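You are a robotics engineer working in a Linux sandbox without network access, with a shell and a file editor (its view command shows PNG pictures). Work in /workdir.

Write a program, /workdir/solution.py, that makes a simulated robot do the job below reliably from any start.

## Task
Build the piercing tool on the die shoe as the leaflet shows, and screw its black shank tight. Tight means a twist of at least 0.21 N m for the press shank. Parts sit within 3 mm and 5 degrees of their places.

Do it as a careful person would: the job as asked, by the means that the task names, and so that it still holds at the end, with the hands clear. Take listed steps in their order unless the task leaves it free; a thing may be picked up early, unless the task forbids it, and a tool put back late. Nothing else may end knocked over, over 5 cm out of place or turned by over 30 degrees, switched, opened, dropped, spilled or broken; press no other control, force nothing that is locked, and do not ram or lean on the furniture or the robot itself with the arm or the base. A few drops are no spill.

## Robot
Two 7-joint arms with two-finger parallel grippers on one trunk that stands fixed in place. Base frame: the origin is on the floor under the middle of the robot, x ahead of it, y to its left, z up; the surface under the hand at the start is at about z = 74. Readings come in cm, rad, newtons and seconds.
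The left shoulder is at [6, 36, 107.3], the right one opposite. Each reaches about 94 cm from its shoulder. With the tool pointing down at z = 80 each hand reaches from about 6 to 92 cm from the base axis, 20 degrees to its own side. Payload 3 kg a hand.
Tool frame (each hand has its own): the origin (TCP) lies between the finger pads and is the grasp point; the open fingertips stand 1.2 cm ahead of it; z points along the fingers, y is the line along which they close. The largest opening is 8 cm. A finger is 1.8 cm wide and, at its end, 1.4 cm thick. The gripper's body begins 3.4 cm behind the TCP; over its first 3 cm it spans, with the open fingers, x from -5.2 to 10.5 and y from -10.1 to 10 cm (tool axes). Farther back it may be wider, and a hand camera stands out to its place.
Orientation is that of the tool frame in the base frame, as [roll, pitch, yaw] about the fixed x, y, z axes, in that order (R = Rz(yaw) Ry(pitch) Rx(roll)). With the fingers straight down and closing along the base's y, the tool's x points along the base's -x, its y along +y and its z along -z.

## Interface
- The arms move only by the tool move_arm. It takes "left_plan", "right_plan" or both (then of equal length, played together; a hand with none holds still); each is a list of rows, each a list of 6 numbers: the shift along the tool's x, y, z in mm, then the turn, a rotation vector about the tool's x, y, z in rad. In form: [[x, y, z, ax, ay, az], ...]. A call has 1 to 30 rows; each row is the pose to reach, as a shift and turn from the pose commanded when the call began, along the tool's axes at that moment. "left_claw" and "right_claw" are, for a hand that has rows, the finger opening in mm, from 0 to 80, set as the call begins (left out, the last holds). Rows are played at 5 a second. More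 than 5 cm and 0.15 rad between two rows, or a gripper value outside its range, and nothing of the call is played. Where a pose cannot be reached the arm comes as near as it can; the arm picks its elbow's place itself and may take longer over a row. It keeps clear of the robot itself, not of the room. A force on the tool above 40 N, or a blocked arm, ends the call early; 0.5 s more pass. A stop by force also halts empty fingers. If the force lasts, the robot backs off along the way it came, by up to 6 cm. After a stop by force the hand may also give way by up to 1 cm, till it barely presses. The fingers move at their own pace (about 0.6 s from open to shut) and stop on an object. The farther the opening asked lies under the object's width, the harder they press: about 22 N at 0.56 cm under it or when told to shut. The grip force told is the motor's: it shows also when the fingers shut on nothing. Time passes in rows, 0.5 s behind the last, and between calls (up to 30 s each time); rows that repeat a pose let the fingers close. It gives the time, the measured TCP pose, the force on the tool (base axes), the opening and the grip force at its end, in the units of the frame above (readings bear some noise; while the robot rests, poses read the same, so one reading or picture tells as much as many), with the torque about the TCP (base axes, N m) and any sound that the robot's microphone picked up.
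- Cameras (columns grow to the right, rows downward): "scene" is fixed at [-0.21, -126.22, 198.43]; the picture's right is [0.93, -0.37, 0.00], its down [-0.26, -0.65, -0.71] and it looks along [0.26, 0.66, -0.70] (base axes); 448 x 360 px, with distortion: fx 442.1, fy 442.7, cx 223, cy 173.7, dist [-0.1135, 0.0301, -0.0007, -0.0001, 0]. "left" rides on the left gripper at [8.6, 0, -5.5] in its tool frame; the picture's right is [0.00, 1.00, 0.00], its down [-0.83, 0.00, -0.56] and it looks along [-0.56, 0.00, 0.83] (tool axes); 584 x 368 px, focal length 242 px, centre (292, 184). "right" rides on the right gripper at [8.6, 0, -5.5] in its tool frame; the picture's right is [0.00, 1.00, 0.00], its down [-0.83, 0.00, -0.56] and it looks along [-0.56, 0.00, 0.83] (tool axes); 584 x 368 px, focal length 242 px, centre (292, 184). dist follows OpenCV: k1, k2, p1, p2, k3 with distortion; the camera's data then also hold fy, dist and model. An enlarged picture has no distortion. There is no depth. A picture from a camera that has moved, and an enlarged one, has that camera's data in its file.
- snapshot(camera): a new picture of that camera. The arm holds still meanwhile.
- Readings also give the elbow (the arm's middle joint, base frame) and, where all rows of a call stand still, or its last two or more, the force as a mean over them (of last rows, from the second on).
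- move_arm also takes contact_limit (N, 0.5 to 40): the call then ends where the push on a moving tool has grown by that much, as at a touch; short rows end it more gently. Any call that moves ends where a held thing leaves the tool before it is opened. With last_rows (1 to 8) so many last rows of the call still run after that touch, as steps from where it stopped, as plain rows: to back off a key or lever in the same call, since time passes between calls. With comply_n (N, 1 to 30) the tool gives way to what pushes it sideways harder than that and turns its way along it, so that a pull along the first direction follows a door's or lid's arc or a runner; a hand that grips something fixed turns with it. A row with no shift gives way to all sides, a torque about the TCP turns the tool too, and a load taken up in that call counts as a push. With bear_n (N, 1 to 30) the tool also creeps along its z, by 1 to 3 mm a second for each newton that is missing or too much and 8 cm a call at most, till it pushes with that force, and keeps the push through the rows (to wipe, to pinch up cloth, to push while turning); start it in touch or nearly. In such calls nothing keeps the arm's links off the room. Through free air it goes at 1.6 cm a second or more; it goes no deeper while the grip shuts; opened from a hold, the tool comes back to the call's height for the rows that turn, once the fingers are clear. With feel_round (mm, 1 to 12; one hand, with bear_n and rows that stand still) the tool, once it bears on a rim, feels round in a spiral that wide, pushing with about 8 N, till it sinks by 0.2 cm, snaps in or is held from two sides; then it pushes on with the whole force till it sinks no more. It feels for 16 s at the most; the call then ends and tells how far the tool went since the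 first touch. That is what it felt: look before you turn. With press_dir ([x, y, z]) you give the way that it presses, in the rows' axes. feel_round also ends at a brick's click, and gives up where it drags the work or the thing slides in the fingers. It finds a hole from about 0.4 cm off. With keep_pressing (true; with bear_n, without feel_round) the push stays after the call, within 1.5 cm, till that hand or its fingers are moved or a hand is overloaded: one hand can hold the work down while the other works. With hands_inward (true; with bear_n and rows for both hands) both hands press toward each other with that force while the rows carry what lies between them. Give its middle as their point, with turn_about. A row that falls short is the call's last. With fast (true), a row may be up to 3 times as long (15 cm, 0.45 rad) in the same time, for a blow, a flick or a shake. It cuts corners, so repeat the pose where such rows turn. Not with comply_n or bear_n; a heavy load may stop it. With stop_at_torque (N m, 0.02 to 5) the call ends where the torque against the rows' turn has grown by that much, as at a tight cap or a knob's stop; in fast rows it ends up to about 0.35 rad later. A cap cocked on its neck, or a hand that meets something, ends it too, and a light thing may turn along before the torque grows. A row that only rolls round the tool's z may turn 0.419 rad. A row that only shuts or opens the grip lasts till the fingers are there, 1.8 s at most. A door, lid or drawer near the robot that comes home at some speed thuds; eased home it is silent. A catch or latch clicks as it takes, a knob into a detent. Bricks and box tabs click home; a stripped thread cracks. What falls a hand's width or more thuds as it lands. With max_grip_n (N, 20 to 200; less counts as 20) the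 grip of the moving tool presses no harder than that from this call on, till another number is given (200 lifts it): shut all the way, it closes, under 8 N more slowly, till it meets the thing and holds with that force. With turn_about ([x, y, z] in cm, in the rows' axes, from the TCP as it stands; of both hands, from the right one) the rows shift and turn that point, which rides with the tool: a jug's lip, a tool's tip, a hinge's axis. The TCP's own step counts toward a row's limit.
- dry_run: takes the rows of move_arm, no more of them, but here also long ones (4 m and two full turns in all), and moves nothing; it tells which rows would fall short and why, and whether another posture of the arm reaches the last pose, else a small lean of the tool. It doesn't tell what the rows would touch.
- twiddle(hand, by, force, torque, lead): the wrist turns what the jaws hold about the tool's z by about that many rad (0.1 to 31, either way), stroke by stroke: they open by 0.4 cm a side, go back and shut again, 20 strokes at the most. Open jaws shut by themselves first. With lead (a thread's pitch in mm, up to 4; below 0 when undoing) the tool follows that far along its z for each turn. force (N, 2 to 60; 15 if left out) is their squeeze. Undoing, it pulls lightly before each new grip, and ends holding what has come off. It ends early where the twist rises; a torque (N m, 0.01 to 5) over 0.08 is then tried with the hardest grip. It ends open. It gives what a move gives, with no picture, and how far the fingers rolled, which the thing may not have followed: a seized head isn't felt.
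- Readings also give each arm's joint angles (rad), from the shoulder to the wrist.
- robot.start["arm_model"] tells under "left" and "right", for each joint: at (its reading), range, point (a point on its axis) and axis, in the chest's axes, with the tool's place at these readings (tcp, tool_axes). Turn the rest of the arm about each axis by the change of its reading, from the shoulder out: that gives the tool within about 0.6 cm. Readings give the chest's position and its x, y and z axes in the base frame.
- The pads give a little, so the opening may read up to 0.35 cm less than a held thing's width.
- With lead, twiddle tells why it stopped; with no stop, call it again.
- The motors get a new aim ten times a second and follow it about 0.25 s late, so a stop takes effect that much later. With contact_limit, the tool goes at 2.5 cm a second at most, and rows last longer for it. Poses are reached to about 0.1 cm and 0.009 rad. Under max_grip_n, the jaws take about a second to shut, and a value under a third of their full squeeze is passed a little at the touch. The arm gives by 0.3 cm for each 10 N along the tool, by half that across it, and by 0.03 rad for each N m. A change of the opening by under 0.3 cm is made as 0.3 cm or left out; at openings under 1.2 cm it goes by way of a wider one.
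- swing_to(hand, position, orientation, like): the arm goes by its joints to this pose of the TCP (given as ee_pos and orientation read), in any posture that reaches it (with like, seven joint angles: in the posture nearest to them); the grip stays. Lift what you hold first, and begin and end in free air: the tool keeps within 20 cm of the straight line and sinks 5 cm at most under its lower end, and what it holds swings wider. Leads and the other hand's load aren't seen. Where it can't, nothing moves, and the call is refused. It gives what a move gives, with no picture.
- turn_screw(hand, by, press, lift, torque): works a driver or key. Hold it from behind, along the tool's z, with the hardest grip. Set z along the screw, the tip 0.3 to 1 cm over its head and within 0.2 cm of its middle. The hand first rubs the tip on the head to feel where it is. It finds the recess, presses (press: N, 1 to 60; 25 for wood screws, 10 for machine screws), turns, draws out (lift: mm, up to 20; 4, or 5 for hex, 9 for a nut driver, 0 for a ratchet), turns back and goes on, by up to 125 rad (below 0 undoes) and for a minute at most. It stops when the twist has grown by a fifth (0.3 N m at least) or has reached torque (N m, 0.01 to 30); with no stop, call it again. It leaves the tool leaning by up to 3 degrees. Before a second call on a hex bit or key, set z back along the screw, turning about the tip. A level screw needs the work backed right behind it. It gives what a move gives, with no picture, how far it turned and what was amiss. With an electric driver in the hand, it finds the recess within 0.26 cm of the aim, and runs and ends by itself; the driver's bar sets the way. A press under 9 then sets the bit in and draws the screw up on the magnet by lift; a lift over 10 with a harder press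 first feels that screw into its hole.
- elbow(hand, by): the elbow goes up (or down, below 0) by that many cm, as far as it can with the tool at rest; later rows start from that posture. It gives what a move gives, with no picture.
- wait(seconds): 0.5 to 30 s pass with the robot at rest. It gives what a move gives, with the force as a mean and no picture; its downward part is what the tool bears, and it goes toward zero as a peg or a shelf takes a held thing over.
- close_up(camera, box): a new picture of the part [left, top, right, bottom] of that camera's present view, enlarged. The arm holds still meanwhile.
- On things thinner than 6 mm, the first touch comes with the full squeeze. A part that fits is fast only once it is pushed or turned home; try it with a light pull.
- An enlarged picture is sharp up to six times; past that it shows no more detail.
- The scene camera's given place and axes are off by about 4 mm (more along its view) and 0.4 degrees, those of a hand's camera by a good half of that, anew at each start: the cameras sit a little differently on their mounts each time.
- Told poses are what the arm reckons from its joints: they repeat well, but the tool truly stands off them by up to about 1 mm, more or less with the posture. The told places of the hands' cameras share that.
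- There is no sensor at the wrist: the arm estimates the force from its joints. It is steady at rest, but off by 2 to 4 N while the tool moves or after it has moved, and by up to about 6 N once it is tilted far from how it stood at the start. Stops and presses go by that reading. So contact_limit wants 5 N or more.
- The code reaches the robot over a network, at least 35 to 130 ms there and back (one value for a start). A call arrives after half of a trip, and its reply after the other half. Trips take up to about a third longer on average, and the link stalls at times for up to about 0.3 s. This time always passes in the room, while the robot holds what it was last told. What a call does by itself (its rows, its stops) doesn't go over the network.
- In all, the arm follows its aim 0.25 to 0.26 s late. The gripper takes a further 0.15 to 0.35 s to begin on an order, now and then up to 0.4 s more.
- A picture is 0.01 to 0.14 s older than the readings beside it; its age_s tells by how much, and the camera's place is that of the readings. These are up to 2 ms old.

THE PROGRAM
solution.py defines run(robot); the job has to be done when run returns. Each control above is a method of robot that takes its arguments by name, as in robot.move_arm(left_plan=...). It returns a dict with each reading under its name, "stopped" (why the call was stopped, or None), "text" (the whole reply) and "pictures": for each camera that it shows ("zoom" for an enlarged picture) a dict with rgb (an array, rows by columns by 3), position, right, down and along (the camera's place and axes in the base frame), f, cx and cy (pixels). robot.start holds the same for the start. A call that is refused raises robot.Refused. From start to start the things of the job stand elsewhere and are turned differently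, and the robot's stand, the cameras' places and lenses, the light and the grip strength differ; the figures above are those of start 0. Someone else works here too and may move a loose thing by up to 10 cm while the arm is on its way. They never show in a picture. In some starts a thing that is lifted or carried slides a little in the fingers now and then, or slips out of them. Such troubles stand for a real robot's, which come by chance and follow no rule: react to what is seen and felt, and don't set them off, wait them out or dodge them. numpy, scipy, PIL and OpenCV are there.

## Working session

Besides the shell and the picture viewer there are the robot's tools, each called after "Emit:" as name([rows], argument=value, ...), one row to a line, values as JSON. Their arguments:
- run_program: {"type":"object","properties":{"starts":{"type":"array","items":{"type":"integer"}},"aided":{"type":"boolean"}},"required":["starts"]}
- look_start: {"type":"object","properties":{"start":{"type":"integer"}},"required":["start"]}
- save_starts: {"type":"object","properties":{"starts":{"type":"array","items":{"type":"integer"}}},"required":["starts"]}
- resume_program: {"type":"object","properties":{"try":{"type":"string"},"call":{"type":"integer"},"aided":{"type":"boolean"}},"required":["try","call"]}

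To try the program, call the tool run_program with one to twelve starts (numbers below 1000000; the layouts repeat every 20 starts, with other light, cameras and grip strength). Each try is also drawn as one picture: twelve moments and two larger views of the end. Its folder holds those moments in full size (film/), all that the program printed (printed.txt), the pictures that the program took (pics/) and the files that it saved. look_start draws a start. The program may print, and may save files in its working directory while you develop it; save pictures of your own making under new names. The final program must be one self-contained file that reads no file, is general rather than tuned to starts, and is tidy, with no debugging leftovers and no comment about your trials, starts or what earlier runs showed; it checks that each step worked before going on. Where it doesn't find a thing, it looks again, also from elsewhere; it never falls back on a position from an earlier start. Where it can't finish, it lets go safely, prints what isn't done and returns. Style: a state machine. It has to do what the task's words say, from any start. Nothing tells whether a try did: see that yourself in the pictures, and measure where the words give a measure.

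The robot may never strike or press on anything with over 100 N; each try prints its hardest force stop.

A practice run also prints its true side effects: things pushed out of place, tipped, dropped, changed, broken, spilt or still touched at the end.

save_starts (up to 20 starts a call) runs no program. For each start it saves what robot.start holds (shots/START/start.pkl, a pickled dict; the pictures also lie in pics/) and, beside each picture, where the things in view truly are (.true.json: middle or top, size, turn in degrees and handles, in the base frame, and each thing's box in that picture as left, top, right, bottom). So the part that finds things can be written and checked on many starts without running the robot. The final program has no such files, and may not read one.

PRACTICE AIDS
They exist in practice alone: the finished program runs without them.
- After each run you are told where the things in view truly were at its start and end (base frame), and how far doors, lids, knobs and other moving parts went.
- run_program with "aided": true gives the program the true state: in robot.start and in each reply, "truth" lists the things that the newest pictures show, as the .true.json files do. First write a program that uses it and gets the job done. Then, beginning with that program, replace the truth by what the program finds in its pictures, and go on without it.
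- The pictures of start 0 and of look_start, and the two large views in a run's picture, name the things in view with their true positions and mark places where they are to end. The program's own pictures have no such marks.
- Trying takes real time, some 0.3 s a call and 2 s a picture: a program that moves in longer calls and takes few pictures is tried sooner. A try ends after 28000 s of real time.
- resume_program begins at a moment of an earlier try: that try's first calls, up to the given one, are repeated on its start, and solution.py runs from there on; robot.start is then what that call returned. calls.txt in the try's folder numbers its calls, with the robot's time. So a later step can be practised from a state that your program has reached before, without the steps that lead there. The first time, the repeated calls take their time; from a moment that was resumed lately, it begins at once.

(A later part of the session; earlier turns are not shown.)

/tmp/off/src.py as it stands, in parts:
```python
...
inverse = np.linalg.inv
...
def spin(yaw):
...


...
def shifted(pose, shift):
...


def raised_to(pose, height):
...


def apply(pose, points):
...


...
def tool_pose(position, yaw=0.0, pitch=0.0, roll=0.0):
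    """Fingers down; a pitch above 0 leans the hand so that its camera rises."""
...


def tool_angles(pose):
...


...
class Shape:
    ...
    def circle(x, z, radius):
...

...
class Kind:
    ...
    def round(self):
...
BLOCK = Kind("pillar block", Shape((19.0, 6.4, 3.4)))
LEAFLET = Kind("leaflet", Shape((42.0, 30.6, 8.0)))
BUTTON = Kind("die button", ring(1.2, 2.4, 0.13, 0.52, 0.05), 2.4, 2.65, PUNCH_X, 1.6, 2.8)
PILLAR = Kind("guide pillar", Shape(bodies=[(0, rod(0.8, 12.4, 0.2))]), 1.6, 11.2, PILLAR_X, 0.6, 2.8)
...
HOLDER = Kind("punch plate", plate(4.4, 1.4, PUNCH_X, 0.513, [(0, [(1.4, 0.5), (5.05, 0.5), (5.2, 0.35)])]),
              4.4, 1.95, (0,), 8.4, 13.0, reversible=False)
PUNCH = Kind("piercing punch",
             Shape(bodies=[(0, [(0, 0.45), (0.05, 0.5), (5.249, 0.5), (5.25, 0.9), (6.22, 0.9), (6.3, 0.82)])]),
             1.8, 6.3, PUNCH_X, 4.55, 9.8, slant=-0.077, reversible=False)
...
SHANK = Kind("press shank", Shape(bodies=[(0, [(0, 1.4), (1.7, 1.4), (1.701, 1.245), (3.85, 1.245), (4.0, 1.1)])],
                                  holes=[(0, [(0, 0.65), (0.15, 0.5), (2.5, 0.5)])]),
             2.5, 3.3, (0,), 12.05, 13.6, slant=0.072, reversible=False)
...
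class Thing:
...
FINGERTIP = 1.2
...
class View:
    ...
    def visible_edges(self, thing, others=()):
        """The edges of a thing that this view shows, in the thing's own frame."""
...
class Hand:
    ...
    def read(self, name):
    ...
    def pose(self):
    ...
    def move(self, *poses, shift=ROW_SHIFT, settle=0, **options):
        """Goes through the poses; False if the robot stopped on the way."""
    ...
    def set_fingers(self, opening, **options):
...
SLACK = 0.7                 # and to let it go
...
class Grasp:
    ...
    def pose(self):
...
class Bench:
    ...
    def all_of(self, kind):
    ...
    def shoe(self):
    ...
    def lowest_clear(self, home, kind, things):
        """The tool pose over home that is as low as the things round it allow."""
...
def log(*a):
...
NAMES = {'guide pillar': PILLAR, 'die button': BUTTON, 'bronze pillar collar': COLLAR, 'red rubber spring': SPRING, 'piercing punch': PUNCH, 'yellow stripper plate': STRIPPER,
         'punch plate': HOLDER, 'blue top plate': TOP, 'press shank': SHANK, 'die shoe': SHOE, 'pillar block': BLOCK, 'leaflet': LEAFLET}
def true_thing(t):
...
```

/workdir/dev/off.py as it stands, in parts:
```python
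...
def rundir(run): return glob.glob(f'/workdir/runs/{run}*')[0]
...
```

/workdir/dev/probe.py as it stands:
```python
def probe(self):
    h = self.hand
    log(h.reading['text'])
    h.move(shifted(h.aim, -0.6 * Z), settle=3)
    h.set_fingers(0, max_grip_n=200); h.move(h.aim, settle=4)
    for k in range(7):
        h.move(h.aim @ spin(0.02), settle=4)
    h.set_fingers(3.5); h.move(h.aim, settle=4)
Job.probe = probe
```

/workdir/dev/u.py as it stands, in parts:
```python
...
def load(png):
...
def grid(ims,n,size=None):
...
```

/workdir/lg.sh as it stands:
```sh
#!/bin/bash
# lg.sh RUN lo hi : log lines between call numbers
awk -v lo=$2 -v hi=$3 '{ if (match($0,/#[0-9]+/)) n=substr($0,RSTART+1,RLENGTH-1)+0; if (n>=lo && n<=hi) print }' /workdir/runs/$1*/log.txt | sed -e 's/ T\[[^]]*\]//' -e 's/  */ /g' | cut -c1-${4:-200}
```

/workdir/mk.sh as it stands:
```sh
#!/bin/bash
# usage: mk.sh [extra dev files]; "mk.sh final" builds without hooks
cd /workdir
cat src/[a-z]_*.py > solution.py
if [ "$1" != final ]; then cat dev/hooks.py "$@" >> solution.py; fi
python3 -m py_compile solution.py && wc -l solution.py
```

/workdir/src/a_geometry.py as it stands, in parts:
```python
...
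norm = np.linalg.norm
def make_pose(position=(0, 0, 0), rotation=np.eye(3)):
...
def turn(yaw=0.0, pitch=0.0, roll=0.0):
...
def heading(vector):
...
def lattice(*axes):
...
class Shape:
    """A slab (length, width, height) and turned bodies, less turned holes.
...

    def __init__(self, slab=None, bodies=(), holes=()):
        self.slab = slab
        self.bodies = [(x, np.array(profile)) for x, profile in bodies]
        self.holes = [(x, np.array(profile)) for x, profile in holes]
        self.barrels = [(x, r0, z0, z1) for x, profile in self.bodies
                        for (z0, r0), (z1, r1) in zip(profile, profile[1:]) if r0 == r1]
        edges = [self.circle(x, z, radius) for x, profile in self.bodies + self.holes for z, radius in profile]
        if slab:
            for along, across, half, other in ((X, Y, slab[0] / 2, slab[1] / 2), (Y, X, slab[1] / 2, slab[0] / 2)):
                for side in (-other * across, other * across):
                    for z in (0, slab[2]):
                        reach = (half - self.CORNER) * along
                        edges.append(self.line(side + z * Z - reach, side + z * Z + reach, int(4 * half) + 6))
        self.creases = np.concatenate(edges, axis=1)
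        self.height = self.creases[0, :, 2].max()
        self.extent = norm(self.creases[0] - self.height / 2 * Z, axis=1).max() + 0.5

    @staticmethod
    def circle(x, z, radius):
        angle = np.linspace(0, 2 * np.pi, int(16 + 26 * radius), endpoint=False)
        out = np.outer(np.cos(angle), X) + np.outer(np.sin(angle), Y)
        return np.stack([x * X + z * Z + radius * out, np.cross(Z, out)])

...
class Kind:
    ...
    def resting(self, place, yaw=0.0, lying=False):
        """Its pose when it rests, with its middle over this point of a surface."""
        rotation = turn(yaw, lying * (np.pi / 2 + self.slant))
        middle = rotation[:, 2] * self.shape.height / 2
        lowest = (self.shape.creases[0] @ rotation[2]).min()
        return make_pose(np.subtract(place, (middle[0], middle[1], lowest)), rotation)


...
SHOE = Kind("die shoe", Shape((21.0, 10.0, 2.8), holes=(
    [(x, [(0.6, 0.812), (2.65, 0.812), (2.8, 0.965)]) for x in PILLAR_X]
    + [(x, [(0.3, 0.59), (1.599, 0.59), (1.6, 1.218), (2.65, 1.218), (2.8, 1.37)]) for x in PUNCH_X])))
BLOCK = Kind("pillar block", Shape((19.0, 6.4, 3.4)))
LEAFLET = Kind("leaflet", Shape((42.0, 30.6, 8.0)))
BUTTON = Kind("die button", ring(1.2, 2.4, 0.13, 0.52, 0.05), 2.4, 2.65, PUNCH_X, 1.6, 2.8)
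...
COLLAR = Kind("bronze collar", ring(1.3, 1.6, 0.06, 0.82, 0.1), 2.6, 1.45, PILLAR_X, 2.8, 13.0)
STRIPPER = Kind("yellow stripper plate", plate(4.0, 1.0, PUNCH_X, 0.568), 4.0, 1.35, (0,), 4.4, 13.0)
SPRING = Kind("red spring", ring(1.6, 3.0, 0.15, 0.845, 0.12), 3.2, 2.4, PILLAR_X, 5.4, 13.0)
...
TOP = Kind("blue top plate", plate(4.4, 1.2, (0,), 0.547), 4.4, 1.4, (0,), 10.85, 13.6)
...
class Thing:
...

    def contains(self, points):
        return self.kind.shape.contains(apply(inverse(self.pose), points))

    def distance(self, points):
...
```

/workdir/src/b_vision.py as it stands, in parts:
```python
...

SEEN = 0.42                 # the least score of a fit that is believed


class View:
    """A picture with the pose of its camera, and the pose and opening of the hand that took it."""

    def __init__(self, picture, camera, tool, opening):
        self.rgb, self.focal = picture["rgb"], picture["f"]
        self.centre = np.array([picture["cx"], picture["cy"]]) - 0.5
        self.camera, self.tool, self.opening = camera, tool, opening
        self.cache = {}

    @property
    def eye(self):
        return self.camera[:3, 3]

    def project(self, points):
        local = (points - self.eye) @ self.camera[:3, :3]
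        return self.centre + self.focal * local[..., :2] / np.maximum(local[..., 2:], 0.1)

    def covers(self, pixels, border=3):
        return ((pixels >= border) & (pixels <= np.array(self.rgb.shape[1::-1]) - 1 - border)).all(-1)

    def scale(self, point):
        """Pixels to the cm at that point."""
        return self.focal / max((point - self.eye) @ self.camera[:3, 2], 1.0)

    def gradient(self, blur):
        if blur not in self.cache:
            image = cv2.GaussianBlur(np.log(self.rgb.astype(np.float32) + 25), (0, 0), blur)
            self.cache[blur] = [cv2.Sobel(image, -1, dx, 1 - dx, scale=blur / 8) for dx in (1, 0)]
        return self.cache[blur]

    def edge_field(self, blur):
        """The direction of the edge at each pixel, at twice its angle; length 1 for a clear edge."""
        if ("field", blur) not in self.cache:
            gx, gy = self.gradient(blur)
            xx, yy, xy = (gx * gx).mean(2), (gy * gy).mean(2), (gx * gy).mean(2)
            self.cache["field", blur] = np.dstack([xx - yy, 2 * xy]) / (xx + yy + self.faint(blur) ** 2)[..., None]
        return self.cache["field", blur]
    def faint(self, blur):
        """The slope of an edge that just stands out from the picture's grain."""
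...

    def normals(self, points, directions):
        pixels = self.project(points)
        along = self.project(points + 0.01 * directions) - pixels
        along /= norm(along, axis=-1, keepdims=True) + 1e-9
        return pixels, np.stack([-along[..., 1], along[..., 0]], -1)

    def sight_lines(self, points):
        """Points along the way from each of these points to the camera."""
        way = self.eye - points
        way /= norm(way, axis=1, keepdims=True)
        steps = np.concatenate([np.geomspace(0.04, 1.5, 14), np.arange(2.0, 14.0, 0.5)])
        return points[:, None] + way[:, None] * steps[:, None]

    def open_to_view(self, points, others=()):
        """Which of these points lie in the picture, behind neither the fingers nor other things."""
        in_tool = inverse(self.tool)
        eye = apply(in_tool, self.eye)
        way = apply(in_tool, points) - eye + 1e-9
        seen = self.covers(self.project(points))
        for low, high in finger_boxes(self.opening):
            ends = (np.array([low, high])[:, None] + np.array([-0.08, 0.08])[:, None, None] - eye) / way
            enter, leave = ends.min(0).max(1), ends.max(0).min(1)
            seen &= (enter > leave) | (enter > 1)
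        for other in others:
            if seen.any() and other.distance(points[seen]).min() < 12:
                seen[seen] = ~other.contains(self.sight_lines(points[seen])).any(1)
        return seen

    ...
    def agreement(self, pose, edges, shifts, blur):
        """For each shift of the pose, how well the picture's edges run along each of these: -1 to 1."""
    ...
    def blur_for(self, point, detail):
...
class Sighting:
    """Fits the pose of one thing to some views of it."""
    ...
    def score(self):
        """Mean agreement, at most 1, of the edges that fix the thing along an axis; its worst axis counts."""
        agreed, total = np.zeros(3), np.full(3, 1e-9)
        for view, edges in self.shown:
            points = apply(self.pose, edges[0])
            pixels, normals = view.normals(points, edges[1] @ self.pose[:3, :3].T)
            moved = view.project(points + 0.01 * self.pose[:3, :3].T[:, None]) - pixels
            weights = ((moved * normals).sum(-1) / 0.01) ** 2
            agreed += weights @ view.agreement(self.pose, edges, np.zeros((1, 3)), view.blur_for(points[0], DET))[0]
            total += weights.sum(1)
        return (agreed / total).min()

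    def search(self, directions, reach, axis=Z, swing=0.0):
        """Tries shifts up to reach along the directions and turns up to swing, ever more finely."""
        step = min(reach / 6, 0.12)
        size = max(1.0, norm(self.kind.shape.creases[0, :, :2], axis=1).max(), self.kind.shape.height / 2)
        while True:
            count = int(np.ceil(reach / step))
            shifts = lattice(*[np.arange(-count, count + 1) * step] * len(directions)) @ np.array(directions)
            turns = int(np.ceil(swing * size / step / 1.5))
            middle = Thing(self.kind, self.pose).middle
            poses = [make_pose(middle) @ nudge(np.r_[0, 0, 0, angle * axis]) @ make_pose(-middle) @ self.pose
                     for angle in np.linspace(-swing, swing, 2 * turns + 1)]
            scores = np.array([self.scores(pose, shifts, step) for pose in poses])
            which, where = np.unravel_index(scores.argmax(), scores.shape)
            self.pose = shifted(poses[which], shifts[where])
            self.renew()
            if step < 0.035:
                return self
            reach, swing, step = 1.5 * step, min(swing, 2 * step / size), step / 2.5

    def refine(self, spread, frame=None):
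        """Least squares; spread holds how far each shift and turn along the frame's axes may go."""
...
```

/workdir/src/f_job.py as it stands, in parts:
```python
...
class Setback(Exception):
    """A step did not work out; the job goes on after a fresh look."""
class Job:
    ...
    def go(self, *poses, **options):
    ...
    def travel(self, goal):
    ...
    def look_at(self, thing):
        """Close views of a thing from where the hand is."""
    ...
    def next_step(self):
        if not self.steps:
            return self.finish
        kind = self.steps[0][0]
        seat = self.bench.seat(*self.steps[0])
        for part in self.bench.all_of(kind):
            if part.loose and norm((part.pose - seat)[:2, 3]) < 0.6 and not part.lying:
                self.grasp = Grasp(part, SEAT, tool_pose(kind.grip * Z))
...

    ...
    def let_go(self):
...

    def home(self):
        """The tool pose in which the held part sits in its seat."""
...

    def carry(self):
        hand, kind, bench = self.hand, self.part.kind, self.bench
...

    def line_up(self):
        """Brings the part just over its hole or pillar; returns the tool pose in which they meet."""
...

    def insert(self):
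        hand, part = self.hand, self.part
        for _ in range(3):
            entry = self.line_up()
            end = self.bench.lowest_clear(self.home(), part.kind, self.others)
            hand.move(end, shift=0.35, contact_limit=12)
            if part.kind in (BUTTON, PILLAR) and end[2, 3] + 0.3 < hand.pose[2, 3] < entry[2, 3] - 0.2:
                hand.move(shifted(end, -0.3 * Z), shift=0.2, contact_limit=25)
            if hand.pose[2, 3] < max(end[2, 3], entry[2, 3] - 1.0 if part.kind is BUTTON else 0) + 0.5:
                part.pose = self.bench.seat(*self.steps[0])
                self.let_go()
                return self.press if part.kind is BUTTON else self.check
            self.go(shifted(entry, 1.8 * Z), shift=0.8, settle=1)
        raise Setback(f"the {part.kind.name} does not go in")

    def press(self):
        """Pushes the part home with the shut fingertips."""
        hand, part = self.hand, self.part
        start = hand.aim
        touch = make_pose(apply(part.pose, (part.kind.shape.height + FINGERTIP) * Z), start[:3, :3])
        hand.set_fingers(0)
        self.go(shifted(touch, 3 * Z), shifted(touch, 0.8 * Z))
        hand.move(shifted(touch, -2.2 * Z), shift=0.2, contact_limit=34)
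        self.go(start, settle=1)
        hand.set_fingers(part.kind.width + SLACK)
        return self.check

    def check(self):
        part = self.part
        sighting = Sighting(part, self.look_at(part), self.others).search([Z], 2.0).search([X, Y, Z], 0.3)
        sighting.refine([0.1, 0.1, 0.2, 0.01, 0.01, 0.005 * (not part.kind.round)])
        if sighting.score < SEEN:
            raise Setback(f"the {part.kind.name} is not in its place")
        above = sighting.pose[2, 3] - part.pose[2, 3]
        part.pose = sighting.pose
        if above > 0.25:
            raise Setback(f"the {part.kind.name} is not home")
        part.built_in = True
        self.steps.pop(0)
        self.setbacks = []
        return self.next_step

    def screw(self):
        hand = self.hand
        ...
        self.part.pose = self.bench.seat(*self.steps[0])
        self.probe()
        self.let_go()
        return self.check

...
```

```bash
cd /workdir && python3 - <<'E'
p='src/b_vision.py'; s=open(p).read()
old=s[s.index("        agreed, total = np.zeros(3)"):s.index("    def search(self")]
new='''        agreed, total = np.zeros((2, 3)), np.full(3, 1e-9)
        for view, edges in self.shown:
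            points = apply(self.pose, edges[0])
            pixels, normals = view.normals(points, edges[1] @ self.pose[:3, :3].T)
            moved = view.project(points + 0.01 * self.pose[:3, :3].T[:, None]) - pixels
            weights = ((moved * normals).sum(-1) / 0.01) ** 2
            agreed += [weights @ view.agreement(self.pose, edges, np.zeros((1, 3)), view.blur_for(points[0], detail))[0]
                       for detail in (0.035, 0.09)]
            total += weights.sum(1)
        return (agreed / total).min(1).max()

'''
s=s.replace(old,new).replace("SEEN = 0.42","SEEN = 0.40")
open(p,'w').write(s)
p='src/f_job.py'; s=open(p).read()
old=s[s.index("    def insert(self):"):s.index("    def screw(self):")]
new='''    def insert(self):
        hand, part = self.hand, self.part
        for _ in range(3):
            entry = self.line_up()
            end = self.bench.lowest_clear(self.home(), part.kind, self.others)
            hand.move(end, shift=0.2 if part.kind is BUTTON else 0.35, contact_limit=8 if part.kind is BUTTON else 12)
            short, depth = hand.pose[2, 3] - end[2, 3], entry[2, 3] - hand.pose[2, 3]
            tight = depth > {BUTTON: 0.17, PILLAR: 1.2}.get(part.kind, np.inf)
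            if tight or short < 0.4:
                part.pose = self.bench.seat(*self.steps[0])
                self.let_go()
                return self.press if tight and short > 0.25 else self.check
            self.go(shifted(entry, 1.8 * Z), shift=0.8, settle=1)
        raise Setback(f"the {part.kind.name} does not go in")

    def press(self):
        """Pushes a tight part home with the shut fingertips, slowly, since it creeps in."""
        hand, part = self.hand, self.part
        top = apply(self.bench.seat(*self.steps[0]), part.kind.shape.height * Z)
        home = tool_pose(top + FINGERTIP * Z, tool_angles(hand.aim)[0])
        hand.set_fingers(0)
        self.travel(shifted(home, 1.5 * Z))
        hand.move(shifted(home, 0.3 * Z), shift=0.15, settle=2)
        for _ in range(12):
            force, short = hand.read("ft_force")[2], hand.pose[2, 3] - home[2, 3]
            if force > (20 if short < 0.08 else 35) or short < -0.4 or hand.reading["stopped"]:
                break
            hand.move(shifted(hand.aim, -0.18 * Z), settle=3)
        self.go(shifted(home, 2 * Z), raised_to(home, max(self.bench.top + 17.5, home[2, 3] + 4)), settle=1)
        hand.set_fingers(part.kind.width + SLACK)
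        if abs(short) > 0.2:
            raise Setback(f"the {part.kind.name} could not be pressed home")
        return self.check

    def check(self):
        part = self.part
        seat = Thing(part.kind, self.seat())
        sighting = Sighting(seat, self.look_at(seat), self.others).search([Z], 2.0).search([X, Y, Z], 0.15)
        sighting.refine([0.05, 0.05, 0.2, 0.01, 0.01, 0.005 * (not part.kind.round)])
        if sighting.score < SEEN:
            raise Setback(f"the {part.kind.name} is not in its place")
        part.pose = sighting.pose
        if part.pose[2, 3] > seat.pose[2, 3] + 0.3:
            raise Setback(f"the {part.kind.name} is not home")
        part.built_in = True
        self.steps.pop(0)
        self.setbacks = []
        return self.next_step

'''
s=s.replace(old,new)
old=s[s.index("    def home(self):"):s.index("    def carry(self):")]
new='''    def seat(self):
        """Where the part of the present step belongs."""
        kind, x = self.steps[0]
        seat = self.bench.seat(kind, x)
        if kind in (PUNCH, SHANK):
            seat[:2, 3] += (self.bench.all_of(HOLDER)[0].pose - self.bench.shoe.pose)[:2, 3]
        return seat

    def home(self):
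        """The tool pose in which the held part sits in its seat."""
        return self.seat() @ spin(self.spin) @ inverse(self.grip)

'''
s=s.replace(old,new)
s=s.replace("self.bench.seat(*self.steps[0])","self.seat()").replace("seat = self.seat()\n        for part","seat = self.seat()\n        for part")
s=s.replace("        self.probe()\n","        self.probe() if hasattr(self, 'probe') else 0\n")
open(p,'w').write(s)
E
grep -n "self.seat()" src/f_job.py; cat > dev/noscrew.py <<'E'
_STOP = STOP
STOP = lambda job, state: _STOP(job, state) or state.__name__ == 'screw'
E
./mk.sh dev/aid.py dev/probe.py
```

```text
181:        seat = self.seat()
213:                        cost += hand.strain(tool_pose(self.seat()[:3, 3]))
301:        return self.seat() @ spin(self.spin) @ inverse(self.grip)
334:                part.pose = self.seat()
343:        top = apply(self.seat(), part.kind.shape.height * Z)
361:        seat = Thing(part.kind, self.seat())
383:        self.part.pose = self.seat()
1349 solution.py
```

Emit:
run_program(starts=[22], aided=true)

```text
start 22: the program ran to its end; ended at 201 s after 149 calls; force stops 0; side effects: none; picture: runs/022_start22/film.png
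truly, at the start (base frame, cm): guide pillar middle [61.1, 32.0, 80.8], turned -88.0 degrees; die button middle [34.2, 28.4, 75.2], turned 28.0 degrees; bronze pillar collar middle [36.1, 5.0, 74.8], turned -49.0 degrees; red rubber spring middle [49.1, 19.4, 75.5], turned -140.0 degrees; piercing punch middle [58.3, 5.0, 77.1], turned -117.0 degrees; guide pillar middle [61.2, 27.2, 80.8], turned -88.0 degrees; die button middle [47.4, 33.9, 75.2], turned -85.0 degrees; bronze pillar collar middle [54.3, 34.6, 74.8], turned -83.0 degrees; red rubber spring middle [46.2, 27.8, 75.5], turned -129.0 degrees; piercing punch middle [40.0, 20.8, 77.1], turned -164.0 degrees; yellow stripper plate middle [34.1, -26.1, 74.5], turned 104.0 degrees; punch plate middle [44.6, -22.0, 76.6], turned -77.0 degrees; blue top plate middle [52.5, -25.0, 74.6], turned -90.0 degrees; press shank middle [60.5, -30.5, 75.4], turned 58.0 degrees; leaflet middle [76.9, 2.6, 87.3], turned -91.0 degrees; pillar block middle [61.3, 24.8, 75.7], turned -88.0 degrees
truly, at the end (base frame, cm): guide pillar middle [61.1, 32.0, 80.8], turned -88.0 degrees; die button middle [47.0, 2.8, 76.8], turned -61.0 degrees; bronze pillar collar middle [36.1, 5.0, 74.8], turned -49.0 degrees; red rubber spring middle [49.1, 19.4, 75.5], turned -140.0 degrees; piercing punch middle [58.3, 5.0, 77.1], turned -117.0 degrees; guide pillar middle [61.2, 27.2, 80.8], turned -88.0 degrees; die button middle [54.8, 21.9, 75.2], turned 136.0 degrees; bronze pillar collar middle [54.3, 34.6, 74.8], turned -83.0 degrees; red rubber spring middle [46.2, 27.8, 75.5], turned -129.0 degrees; piercing punch middle [40.0, 20.8, 77.1], turned -164.0 degrees; yellow stripper plate middle [34.1, -26.1, 74.5], turned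 104.0 degrees; punch plate middle [44.6, -22.0, 76.6], turned -77.0 degrees; blue top plate middle [52.5, -25.0, 74.6], turned -90.0 degrees; press shank middle [60.5, -30.5, 75.4], turned 58.0 degrees; pillar block middle [61.3, 24.8, 75.7], turned -88.0 degrees; die shoe middle [47.0, 0.0, 75.4], turned -90.0 degrees
setback 72 the arm was stopped on its way
refound die button [54.8, 21.9, 75.2] 90
setback 116 the die button is not where it was
setback 127 the die button is not where it was
setback 138 the die button is not where it was
setback 149 the die button is not where it was
```

```bash
cd /workdir && ./lg.sh 022 60 84 330; ./lg.sh 022 113 118 200; python3 - <<'E'
import sys,glob,cv2
sys.path.insert(0,'/workdir/dev'); from u import *
d='/workdir/runs/022_start22/'
fs=[f for f in sorted(glob.glob(d+'fit_*.jpg')) if int(f.split('fit_')[1][:4]) in (64,66,116)]
import pickle
print([t for s,n,tr in pickle.load(open(d+'survey.pkl','rb')) for t in tr if t['name']=='press shank'][:1])
z=sorted(glob.glob(d+'pics/*zoom.png'))[34:37]
cv2.imwrite('pics/m.png',grid([cv2.imread(f) for f in fs+z],3,(438,276)))
E
```

```text
STATE next_step #60 real 65 cpu 6
STATE approach die button seat #61 real 66 cpu 6
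 #62 81s l {'left_claw': 36.0} p[47. -0.04 90.92] a[ -0.72 -19.7 -0.04] F[-1.1 -0.2 2. ] o3.57 g0.1 el137
 #63 84s l p[47.44 33.93 88.96] a[-1.05 -0.5 0.06] F[-1.8 -2.8 1.5] o3.57 g0.1 el139
 SEE measure die button sc 0.91 n [203] at [47.37 33.91 73.99] d [-0.03 0.01 -0.01] r [ 0.01 -0.02 0. ]
STATE take die button seat #64 real 70 cpu 6
 #65 86s l p[47.39 33.9 81.11] a[-1.05 -0.5 0.06] F[-1.7 -2.2 1.1] o3.57 g0.0 el137
 SEE measure die button sc 0.91 n [201] at [47.34 33.89 73.98] d [-0.02 -0.03 -0.01] r [-0. -0.01 -0. ]
 #67 86s l p[47.38 33.94 79.55] a[-1.05 0.2 0.16] F[-0.5 -0.9 2.7] o3.57 g0.0 el136
 #68 88s l {'contact_limit': 12} p[47.4 33.9 76.64] a[-1.05 0.2 -0.06] F[ 0.7 -0.4 3.1] o3.57 g0.1 el134
 #69 89s l {'left_claw': 0.0, 'max_grip_n': 200} p[47.39 33.9 76.65] a[-1.05 0.2 -0.06] F[ 0.4 -0.4 3.3] o2.35 g27.6 el134
 #70 91s l p[47.34 33.9 80.07] a[-1.05 0.2 -0.06] F[-0.1 -2.7 -0.3] o2.35 g27.7 el136
STATE carry die button seat #70 real 76 cpu 6
 #72 93s l p[47.15 18.88 85.98] a[-0.54 0.4 0.56] F[ 1.1 -1.6 1. ] o0.0 g21.8 el138 stopped in row 7 (left hand): the held thing left the tool; the commanded pose is now the measured one
SETBACK the arm was stopped on its way
STATE recover die button seat #72 real 79 cpu 6
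 #73 94s l {'left_claw': 36.0} p[47.14 18.87 85.98] a[-0.54 0.4 0.36] F[ 0.6 -1.9 1.1] o3.6 g0.0 el138
 #74 98s l p[ 38.01 62.06 109.36] a[ 0. -0.2 -0.16] F[-0.3 -3.5 -0.4] o3.6 g0.1 el139
 #75 101s l p[ 47.32 9.86 105.9 ] a[-0. 34.9 -0.36] F[ 0.8 -2.3 0.7] o3.6 g0.0 el139
 #77 103s l p[ 47.31 27.92 105.94] a[ 0. 34.9 -0.06] F[-1.2 -1.7 1. ] o3.6 g0.0 el140
REFOUND {'name': 'die button', 'centre': [54.8, 21.9, 75.2], 'size': [2.4, 2.4, 2.4], 'yaw': 136.0, 'tilt': 90, 'foot_top_z': [73.7, 76.7]}
STATE next_step die button seat #79 real 87 cpu 6
 #80 106s l p[ 38.03 62.06 109.36] a[-0.01 0.2 -0.16] F[ 0.7 -1.7 0.4] o3.6 g0.1 el139
STATE approach die button seat #81 real 89 cpu 7
 #82 108s r {'right_claw': 36.0} p[ 38.04 -62.02 109.29] a[ 0. -0.4 -0.04] F[-0.3 1.3 1.2] o3.6 g0.0 el139
 #83 113s r p[34.33 28.38 88.92] a[ 1.56 -0.2 -0.16] F[-1.2 0.2 -1.6] o3.6 g0.0 el126
 SEE measure die button sc 0.89 n [203] at [34.23 28.41 73.95] d [-0.14 -0.02 0. ] r [ 0.01 -0.04 0. ]
STATE take die button seat #84 real 95 cpu 7
STATE approach die button move #113 real 148 cpu 8
 #114 156s l {'left_claw': 56.0} p[ 38.07 61.97 109.33] a[-0.01 0. 0.36] F[1.2 0.2 0.6] o5.61 g0.1 el139
 #115 160s l p[54.38 22.21 88.94] a[-0.17 0.3 0.06] F[-2.5 -1.7 0.5] o5.61 g0.1 el137
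 SEE measure die button sc 0.33 n [191] at [55.95 21.15 75.2 ] d [0.29 0.08 0. ] r [0. 0. 7.47]
SETBACK the die button is not where it was
STATE recover die button move #116 real 152 cpu 8
 #117 160s l {'left_claw': 56.1} p[54.37 22.2 88.97] a[-0.17 0.3 0.06] F[-2.3 -1.4 0.2] o5.61 g0.1 el137
 #118 165s l p[ 38.02 61.92 109.31] a[-0. -0.2 0.56] F[-2.9 -0.5 0.8] o5.61 g0.0 el139
[{'name': 'press shank', 'centre': [60.5, -30.5, 75.4], 'size': [2.8, 2.8, 4.0], 'yaw': 58.0, 'tilt': 94, 'foot_top_z': [73.8, 76.9]}]
```

View /workdir/pics/m.png

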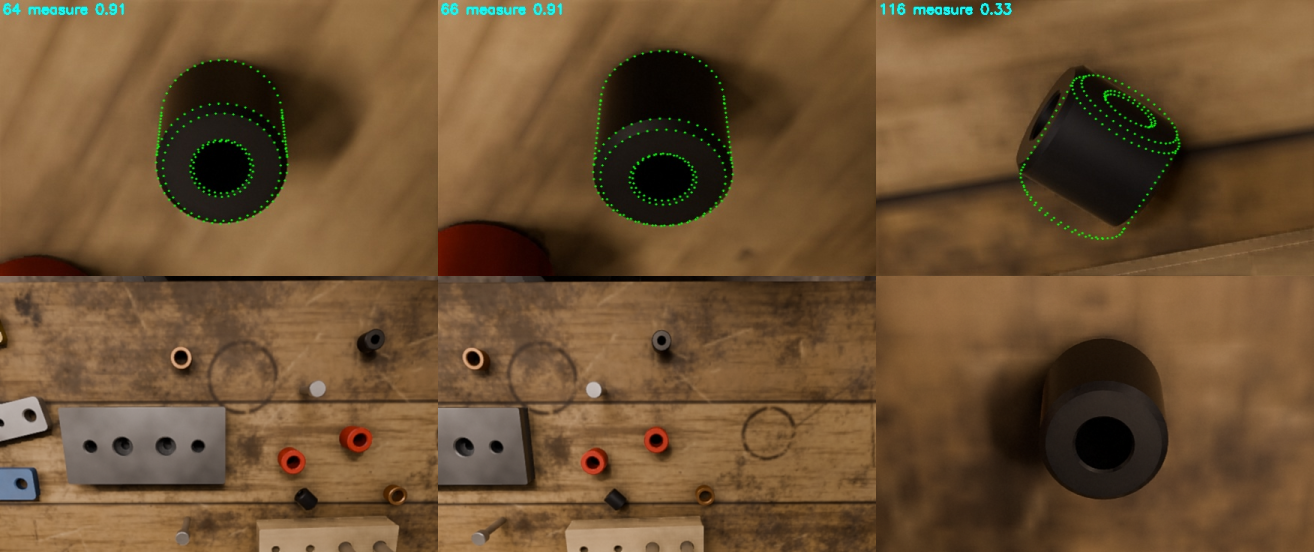

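```bash
cd /workdir
cat >> dev/off.py <<'E'
def survey(run, calibrated=True):
    """the survey views of a run and the true things"""
    d = rundir(run); sv = pickle.load(open(d + '/survey.pkl', 'rb')); vs = {}
    for n, *rest in pickle.load(open(d + '/views.pkl', 'rb')):
        if calibrated or n not in vs: vs[n] = rest
    truth = {}
    for _, n, tr in sv:
        for t in tr or []: truth[t['name'], round(t['centre'][0]), round(t['centre'][1])] = t
    return [view(run, n, vs) for _, n, _ in sv], [true_thing(t) for t in truth.values() if t['name'] in NAMES], list(truth.values())
def draw(v, things, others=()):
    im = v.rgb[:, :, ::-1].copy()
    for t in things:
        e = v.visible_edges(t, others)
        if e.shape[1]:
            for u in v.project(apply(t.pose, e[0])): cv2.circle(im, tuple(np.round(u * 16).astype(int)), 9, (0, 255, 0), -1, cv2.LINE_AA, 4)
    return im
from u import grid
E
cat > t.py <<'E'
import sys,re; sys.path.insert(0,'/workdir/dev')
from off import *
vs,things,truth=survey('022')
print([t for t in truth if t['name'] not in NAMES or t['name'] in('leaflet','pillar block')])
cv2.imwrite('/workdir/pics/m.png',grid([draw(vs[i],[t for t in things if t.kind in (LEAFLET,BLOCK)]) for i in (2,3,4,8,9,10)],2))
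E
python3 t.py
```

```text
[{'name': 'pillar block', 'centre': [61.3, 24.8, 75.7], 'size': [19.0, 6.4, 3.4], 'yaw': -88.0, 'tilt': 0, 'foot_top_z': [74.0, 77.4]}, {'name': 'leaflet', 'centre': [76.9, 2.6, 87.3], 'size': [42.0, 19.3, 26.5], 'yaw': -91.0, 'tilt': 0, 'foot_top_z': [74.0, 100.5]}, {'name': 'carton', 'centre': [87.3, 52.6, 76.2], 'size': [11.0, 8.0, 4.5], 'yaw': -89.0, 'tilt': 0, 'foot_top_z': [74.0, 78.5]}, {'name': 'carton', 'centre': [87.9, -49.8, 75.7], 'size': [11.0, 8.0, 3.5], 'yaw': -94.0, 'tilt': 0, 'foot_top_z': [74.0, 77.5]}]
```

View /workdir/pics/m.png

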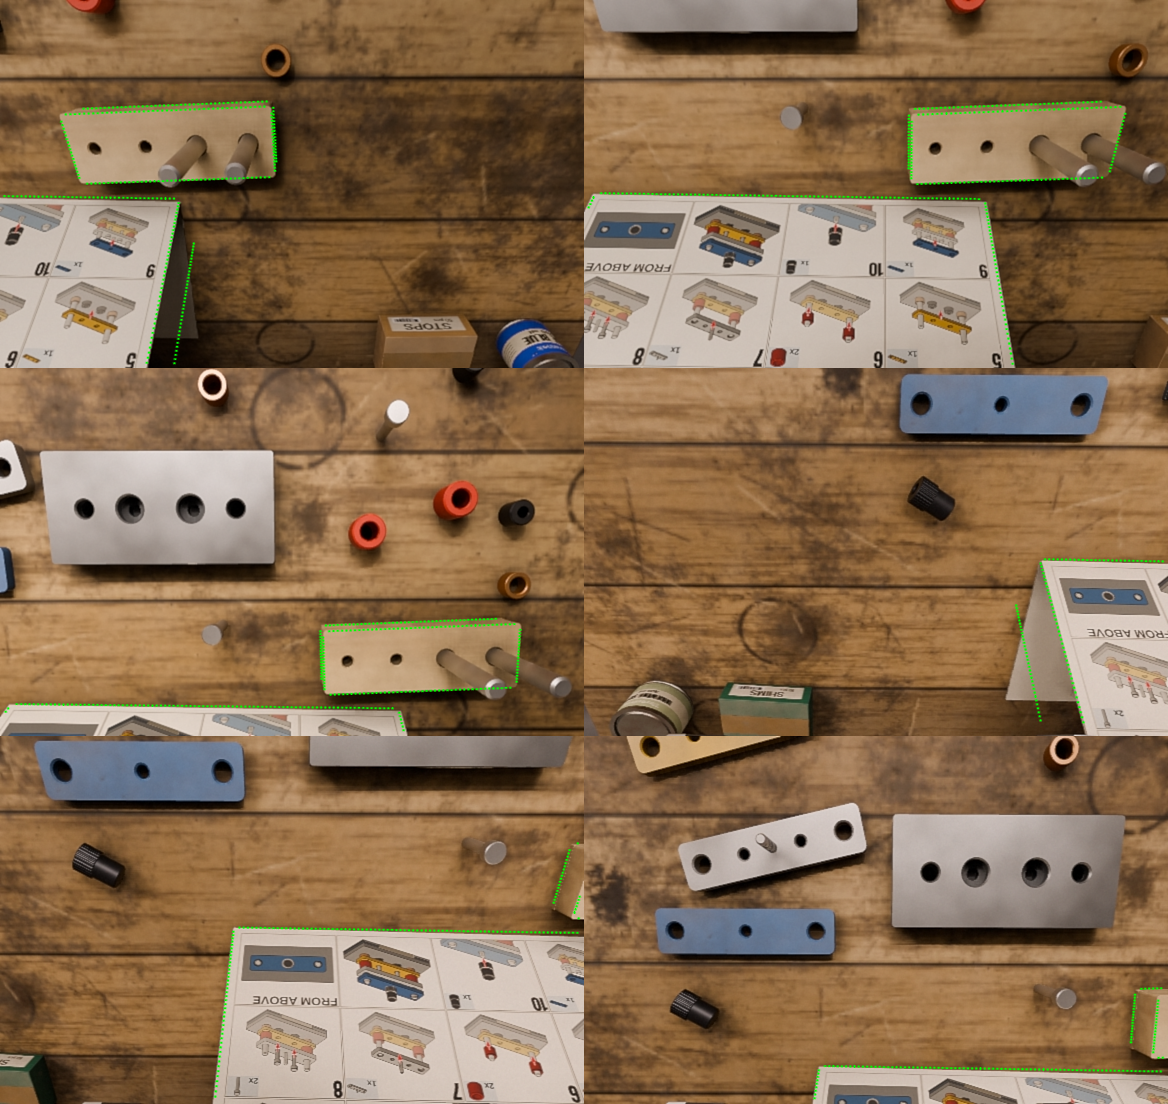

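```bash
cd /workdir && python3 - <<'E'
p='src/a_geometry.py'; s=open(p).read()
s=s.replace("def __init__(self, slab=None, bodies=(), holes=()):","def __init__(self, slab=None, bodies=(), holes=(), face_only=False):")
s=s.replace("                    for z in (0, slab[2]):","                    for z in (0, slab[2])[face_only:]:")
s=s.replace('Shape((42.0, 30.6, 8.0)))','Shape((42.0, 30.6, 8.0), face_only=True), reversible=False)')
s=s.replace('''        """Its pose when it rests, with its middle over this point of a surface."""
''','''        """Its pose when it rests, with its middle over this point of a surface."""
        if self is LEAFLET:     # leaning back from its foot at that point
            return make_pose(place, turn(yaw - np.pi / 2, 0, np.pi / 3)) @ make_pose((0, 15.3, -8.0))
''')
s=s.replace('''    def contains(self, points):
        return self.kind.shape.contains(apply(inverse(self.pose), points))
''','''    @property
    def filling(self):
        return apply(self.pose, self.kind.shape.filling)

    def contains(self, points):
        return self.kind.shape.contains(apply(inverse(self.pose), points))

    def hides(self, points, eye):
        way = (eye - points) / norm(eye - points, axis=1, keepdims=True)
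        steps = np.concatenate([np.geomspace(0.04, 1.5, 14), np.arange(2.0, 14.0, 0.5)])
        return self.contains(points[:, None] + way[:, None] * steps[:, None]).any(1)
''')
s=s.replace('''.max() + 0.5

    @staticmethod
    def circle''','''.max() + 0.5
        corners = self.creases[0].min(0), self.creases[0].max(0)
        points = lattice(*[np.linspace(low, high, 13)[1::2] for low, high in zip(*corners)])
        self.filling = points if face_only else points[self.contains(points, 0.08)]

    @staticmethod
    def circle''')
open(p,'w').write(s)
p='src/b_vision.py'; s=open(p).read()
old=s[s.index("    def sight_lines(self"):s.index("    def open_to_view")]
s=s.replace(old,"")
s=s.replace("~other.contains(self.sight_lines(points[seen])).any(1)","~other.hides(points[seen], self.eye)")
open(p,'w').write(s)
E
cat > src/c_finder.py <<'E'
# ------------------------------------------------------------------------------- finding things


@lru_cache
def marks(kind, lying):
    """Points and directions of some edges that show from above, on a thing that rests at the origin."""
    thing = Thing(kind, kind.resting((0, 0, 0), 0, lying))
    found = []
    for eye in 40 * Z + 15 * np.array([X, -X, Y, -Y]):
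        points, directions = kind.shape.edges(apply(inverse(thing.pose), eye))
        points, directions = apply(thing.pose, points), directions @ thing.pose[:3, :3].T
        shows = ~thing.hides(points, eye) & (abs(directions[:, 2]) < 0.9) & (points[:, 2] < 13)
        found.append(np.c_[points, directions][shows])
    found = np.concatenate(found)
    return found[np.random.default_rng(0).permutation(len(found))[:70 if kind.round else 110]]


class Relief:
    """The edges of several views, laid on level planes. A thing's edges coincide only at their true height."""

    CELL, LEVEL, DIRECTIONS = 0.2, 0.3, 8

    def __init__(self, views, top):
        self.top = top
        self.plans = [self.from_above(view) for view in views]
        self.low = np.min([corner for _, corner, _ in self.plans], axis=0)
        high = np.max([corner + np.array(field.shape[:2]) * self.CELL / 2 for _, corner, field in self.plans], axis=0)
        self.size = ((high - self.low) / self.CELL).astype(int)
        self.fields, self.responses = {}, {}

    def from_above(self, view):
        """The view's edge field on the table's plane (rows along x, columns along y), and where it is valid."""
        height, width = view.rgb.shape[:2]
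        pixels = lattice([0, width - 1], [0, height - 1]).astype(np.float32)
        rays = np.c_[(pixels - view.centre) / view.focal, np.ones(4)] @ view.camera[:3, :3].T
        corners = view.eye[:2] + rays[:, :2] * (self.top - view.eye[2]) / rays[:, 2:]
        cells = ((corners - corners.min(0)) * 2 / self.CELL)[:, ::-1].astype(np.float32)
        warp, size = cv2.getPerspectiveTransform(pixels, cells), tuple(cells.max(0).astype(int).tolist())
        image = cv2.warpPerspective(view.rgb, warp, size, borderMode=cv2.BORDER_REPLICATE)
        valid = cv2.warpPerspective(np.ones((height, width), np.float32), warp, size)
        field = edge_field(gradient(image, RB), RE)
        return view.eye, corners.min(0), np.dstack([field, np.ones_like(valid)]) * valid[..., None]

    def field(self, level):
        if level not in self.fields:
            total = np.zeros((*self.size, 3), np.float32)
            for eye, corner, field in self.plans:
                stretch = (eye[2] - self.top) / (eye[2] - self.top - level * self.LEVEL)
                row, column = (eye[:2] + (self.low - eye[:2]) * stretch - corner) * 2 / self.CELL
                total += cv2.warpAffine(field, np.array([[2 * stretch, 0, column], [0, 2 * stretch, row]]),
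                                        total.shape[1::-1], flags=cv2.INTER_LINEAR | cv2.WARP_INVERSE_MAP)
            self.fields[level] = total[..., :2] / np.maximum(total[..., 2:], 2)
        return self.fields[level]

    def response(self, level, direction):
        """For each cell, in hundredths, how clearly an edge runs through it in that direction."""
        if (level, direction) not in self.responses:
            angle = 2 * np.pi * direction / self.DIRECTIONS
            along = np.array([np.cos(angle), -np.sin(angle)], np.float32)
            self.responses[level, direction] = (100 * self.field(level) @ along).astype(np.int16)
        return self.responses[level, direction]

    def votes(self, points, directions):
        """For each cell, the mean response to these edges of a thing that stands there."""
        total = np.zeros(self.size, np.int16)
        cells = np.round(points / (self.CELL, self.CELL, self.LEVEL)).astype(int)
        angles = np.round(heading(directions.T) * self.DIRECTIONS / np.pi).astype(int) % self.DIRECTIONS
        for (*offset, level), angle in zip(cells, angles):
            here, there = (tuple(slice(max(0, way * by), max(0, size + min(0, way * by)))
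                                 for by, size in zip(offset, self.size)) for way in (-1, 1))
            total[here] += self.response(level, angle)[there]
        return total / np.float32(100 * len(points))

    def guesses(self, kind, lying, count, height=0.0):
        """The likeliest poses of a thing that rests on the table, or on a surface that much higher."""
        points, directions = np.split(marks(kind, lying), 2, axis=1)
        span = 0.0 if kind.round and not lying else 0.7 if kind is LEAFLET else np.pi
        span *= 2 if lying and not kind.reversible else 1
        steps = max(1, int(span * norm(points[:, :2], axis=1).max() / 0.4))
        best, best_yaw = np.zeros((2, *self.size), np.float32)
        for yaw in (np.arange(steps) / steps - 0.5) * span:
            votes = self.votes(points @ turn(yaw).T + height * Z, directions @ turn(yaw).T)
            best_yaw[votes > best] = yaw
            best = np.maximum(best, votes)
        peaks = np.argwhere((best == maximum_filter(best, 9)) & (best > 0.08))
        peaks = peaks[np.argsort(-best[tuple(peaks.T)])[:count]]
        return [(best[tuple(peak)], Thing(kind, kind.resting(np.r_[self.low + peak * self.CELL, self.top + height],
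                                         best_yaw[tuple(peak)], lying))) for peak in peaks]


RB, RE = 1.6, 0.03
E
python3 - <<'E'
p='/workdir/src/b_vision.py'; s=open(p).read()
old=s[s.index("    def gradient(self, blur):"):s.index("    def normals(self")]
new='''    def gradient(self, blur):
        if blur not in self.cache:
            self.cache[blur] = gradient(self.rgb, blur)
        return self.cache[blur]

    def edge_field(self, blur):
        if ("field", blur) not in self.cache:
            grain = np.percentile(np.hypot(*[part[::4, ::4] for part in self.gradient(blur)]).mean(2), 20)
            self.cache["field", blur] = edge_field(self.gradient(blur), float(np.clip(3 * grain, 0.005, 0.02)))
        return self.cache["field", blur]

'''
s=s.replace(old,new)
s=s.replace("class View:",'''def gradient(rgb, blur):
    image = cv2.GaussianBlur(np.log(rgb.astype(np.float32) + 25), (0, 0), blur)
    return [cv2.Sobel(image, -1, dx, 1 - dx, scale=blur / 8) for dx in (1, 0)]


def edge_field(slopes, faint):
    """The direction across the edge at each pixel, at twice its angle; length 1 where it is not faint."""
    gx, gy = slopes
    xx, yy, xy = (gx * gx).mean(2), (gy * gy).mean(2), (gx * gy).mean(2)
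    return np.dstack([xx - yy, 2 * xy]) / (xx + yy + faint ** 2)[..., None]


class View:''',1)
open(p,'w').write(s)
E
cat > t.py <<'E'
import sys,re,time; sys.path.insert(0,'/workdir/dev')
from off import *
for run in sys.argv[1:]:
  vs,things,truth=survey(run)
  t0=time.time(); R=Relief(vs,74.0)
  for kind,lying in [(k,False) for k in (SHOE,LEAFLET,BLOCK,STRIPPER,HOLDER,TOP,BUTTON,COLLAR,SPRING,PUNCH)]+[(SHANK,True)]:
    g=R.guesses(kind,lying,7)
    out=[]
    for sc,t in g:
        near=min(things,key=lambda u:norm((u.middle-t.middle)[:2])); d=norm((near.middle-t.middle)[:2])
        out.append(f'{sc:.2f}'+(f'*{d:.1f}' if near.kind is kind and d<1 else f'({near.kind.name[:6]})' if d<2 else ''))
    print(f'{kind.name:22s}{time.time()-t0:4.1f}',*out)
E
python3 t.py 022 020
```

```text
die shoe               1.3 0.69*0.1 0.30 0.30 0.29 0.28 0.28 0.28
leaflet                2.6 0.82*0.2 0.61 0.57 0.55 0.52 0.51 0.50
pillar block           3.1 0.73*0.2 0.53(blue t) 0.50(pillar) 0.49 0.44 0.44 0.44
yellow stripper plate  3.7 0.86*0.1 0.72(punch ) 0.56(blue t) 0.47 0.37 0.36 0.35
punch plate            4.4 0.74*0.1 0.68(yellow) 0.50(blue t) 0.34 0.32 0.32 0.32
blue top plate         5.0 0.80*0.2 0.62(yellow) 0.62(punch ) 0.41 0.40 0.39 0.39
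die button             5.1 0.68*0.0 0.63*0.2 0.59(red sp) 0.57(red sp) 0.53 0.51(bronze) 0.50
bronze collar          5.1 0.75*0.2 0.67*0.2 0.58(die bu) 0.55 0.53 0.53 0.52(die bu)
red spring             5.1 0.73*0.2 0.73*0.1 0.44(die bu) 0.43 0.42(die bu) 0.41 0.37(bronze)
piercing punch         5.2 0.65*0.1 0.60*0.1 0.52(bronze) 0.46 0.42 0.41 0.40(bronze)
press shank            5.4 0.45*0.1 0.42 0.40(die bu) 0.40 0.40 0.39 0.39
die shoe               1.3 0.71*0.1 0.32 0.32 0.30 0.29 0.28 0.28
leaflet                2.6 0.76*0.3 0.55 0.53 0.52 0.52 0.51 0.50
pillar block           3.2 0.80*0.1 0.49(guide ) 0.45 0.45 0.43 0.43(die sh) 0.43
yellow stripper plate  3.8 0.84*0.0 0.68(punch ) 0.53(blue t) 0.41 0.40 0.37 0.36
punch plate            4.4 0.75*0.1 0.66(yellow) 0.45(blue t) 0.35 0.34 0.33 0.32
blue top plate         5.0 0.78*0.1 0.61(yellow) 0.59(punch ) 0.42 0.39 0.38 0.38
die button             5.0 0.69(red sp) 0.67*0.1 0.66*0.1 0.60(bronze) 0.49(bronze) 0.49 0.48
bronze collar          5.0 0.80*0.1 0.72*0.2 0.58 0.56 0.54 0.52(red sp) 0.51
red spring             5.1 0.75*0.1 0.70*0.2 0.44(bronze) 0.43 0.41 0.37(die bu) 0.35(die bu)
piercing punch         5.1 0.65*0.2 0.62*0.1 0.44 0.42 0.40 0.39 0.38(bronze)
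press shank            5.3 0.47 0.43 0.42 0.41 0.40*0.2 0.40 0.39
```

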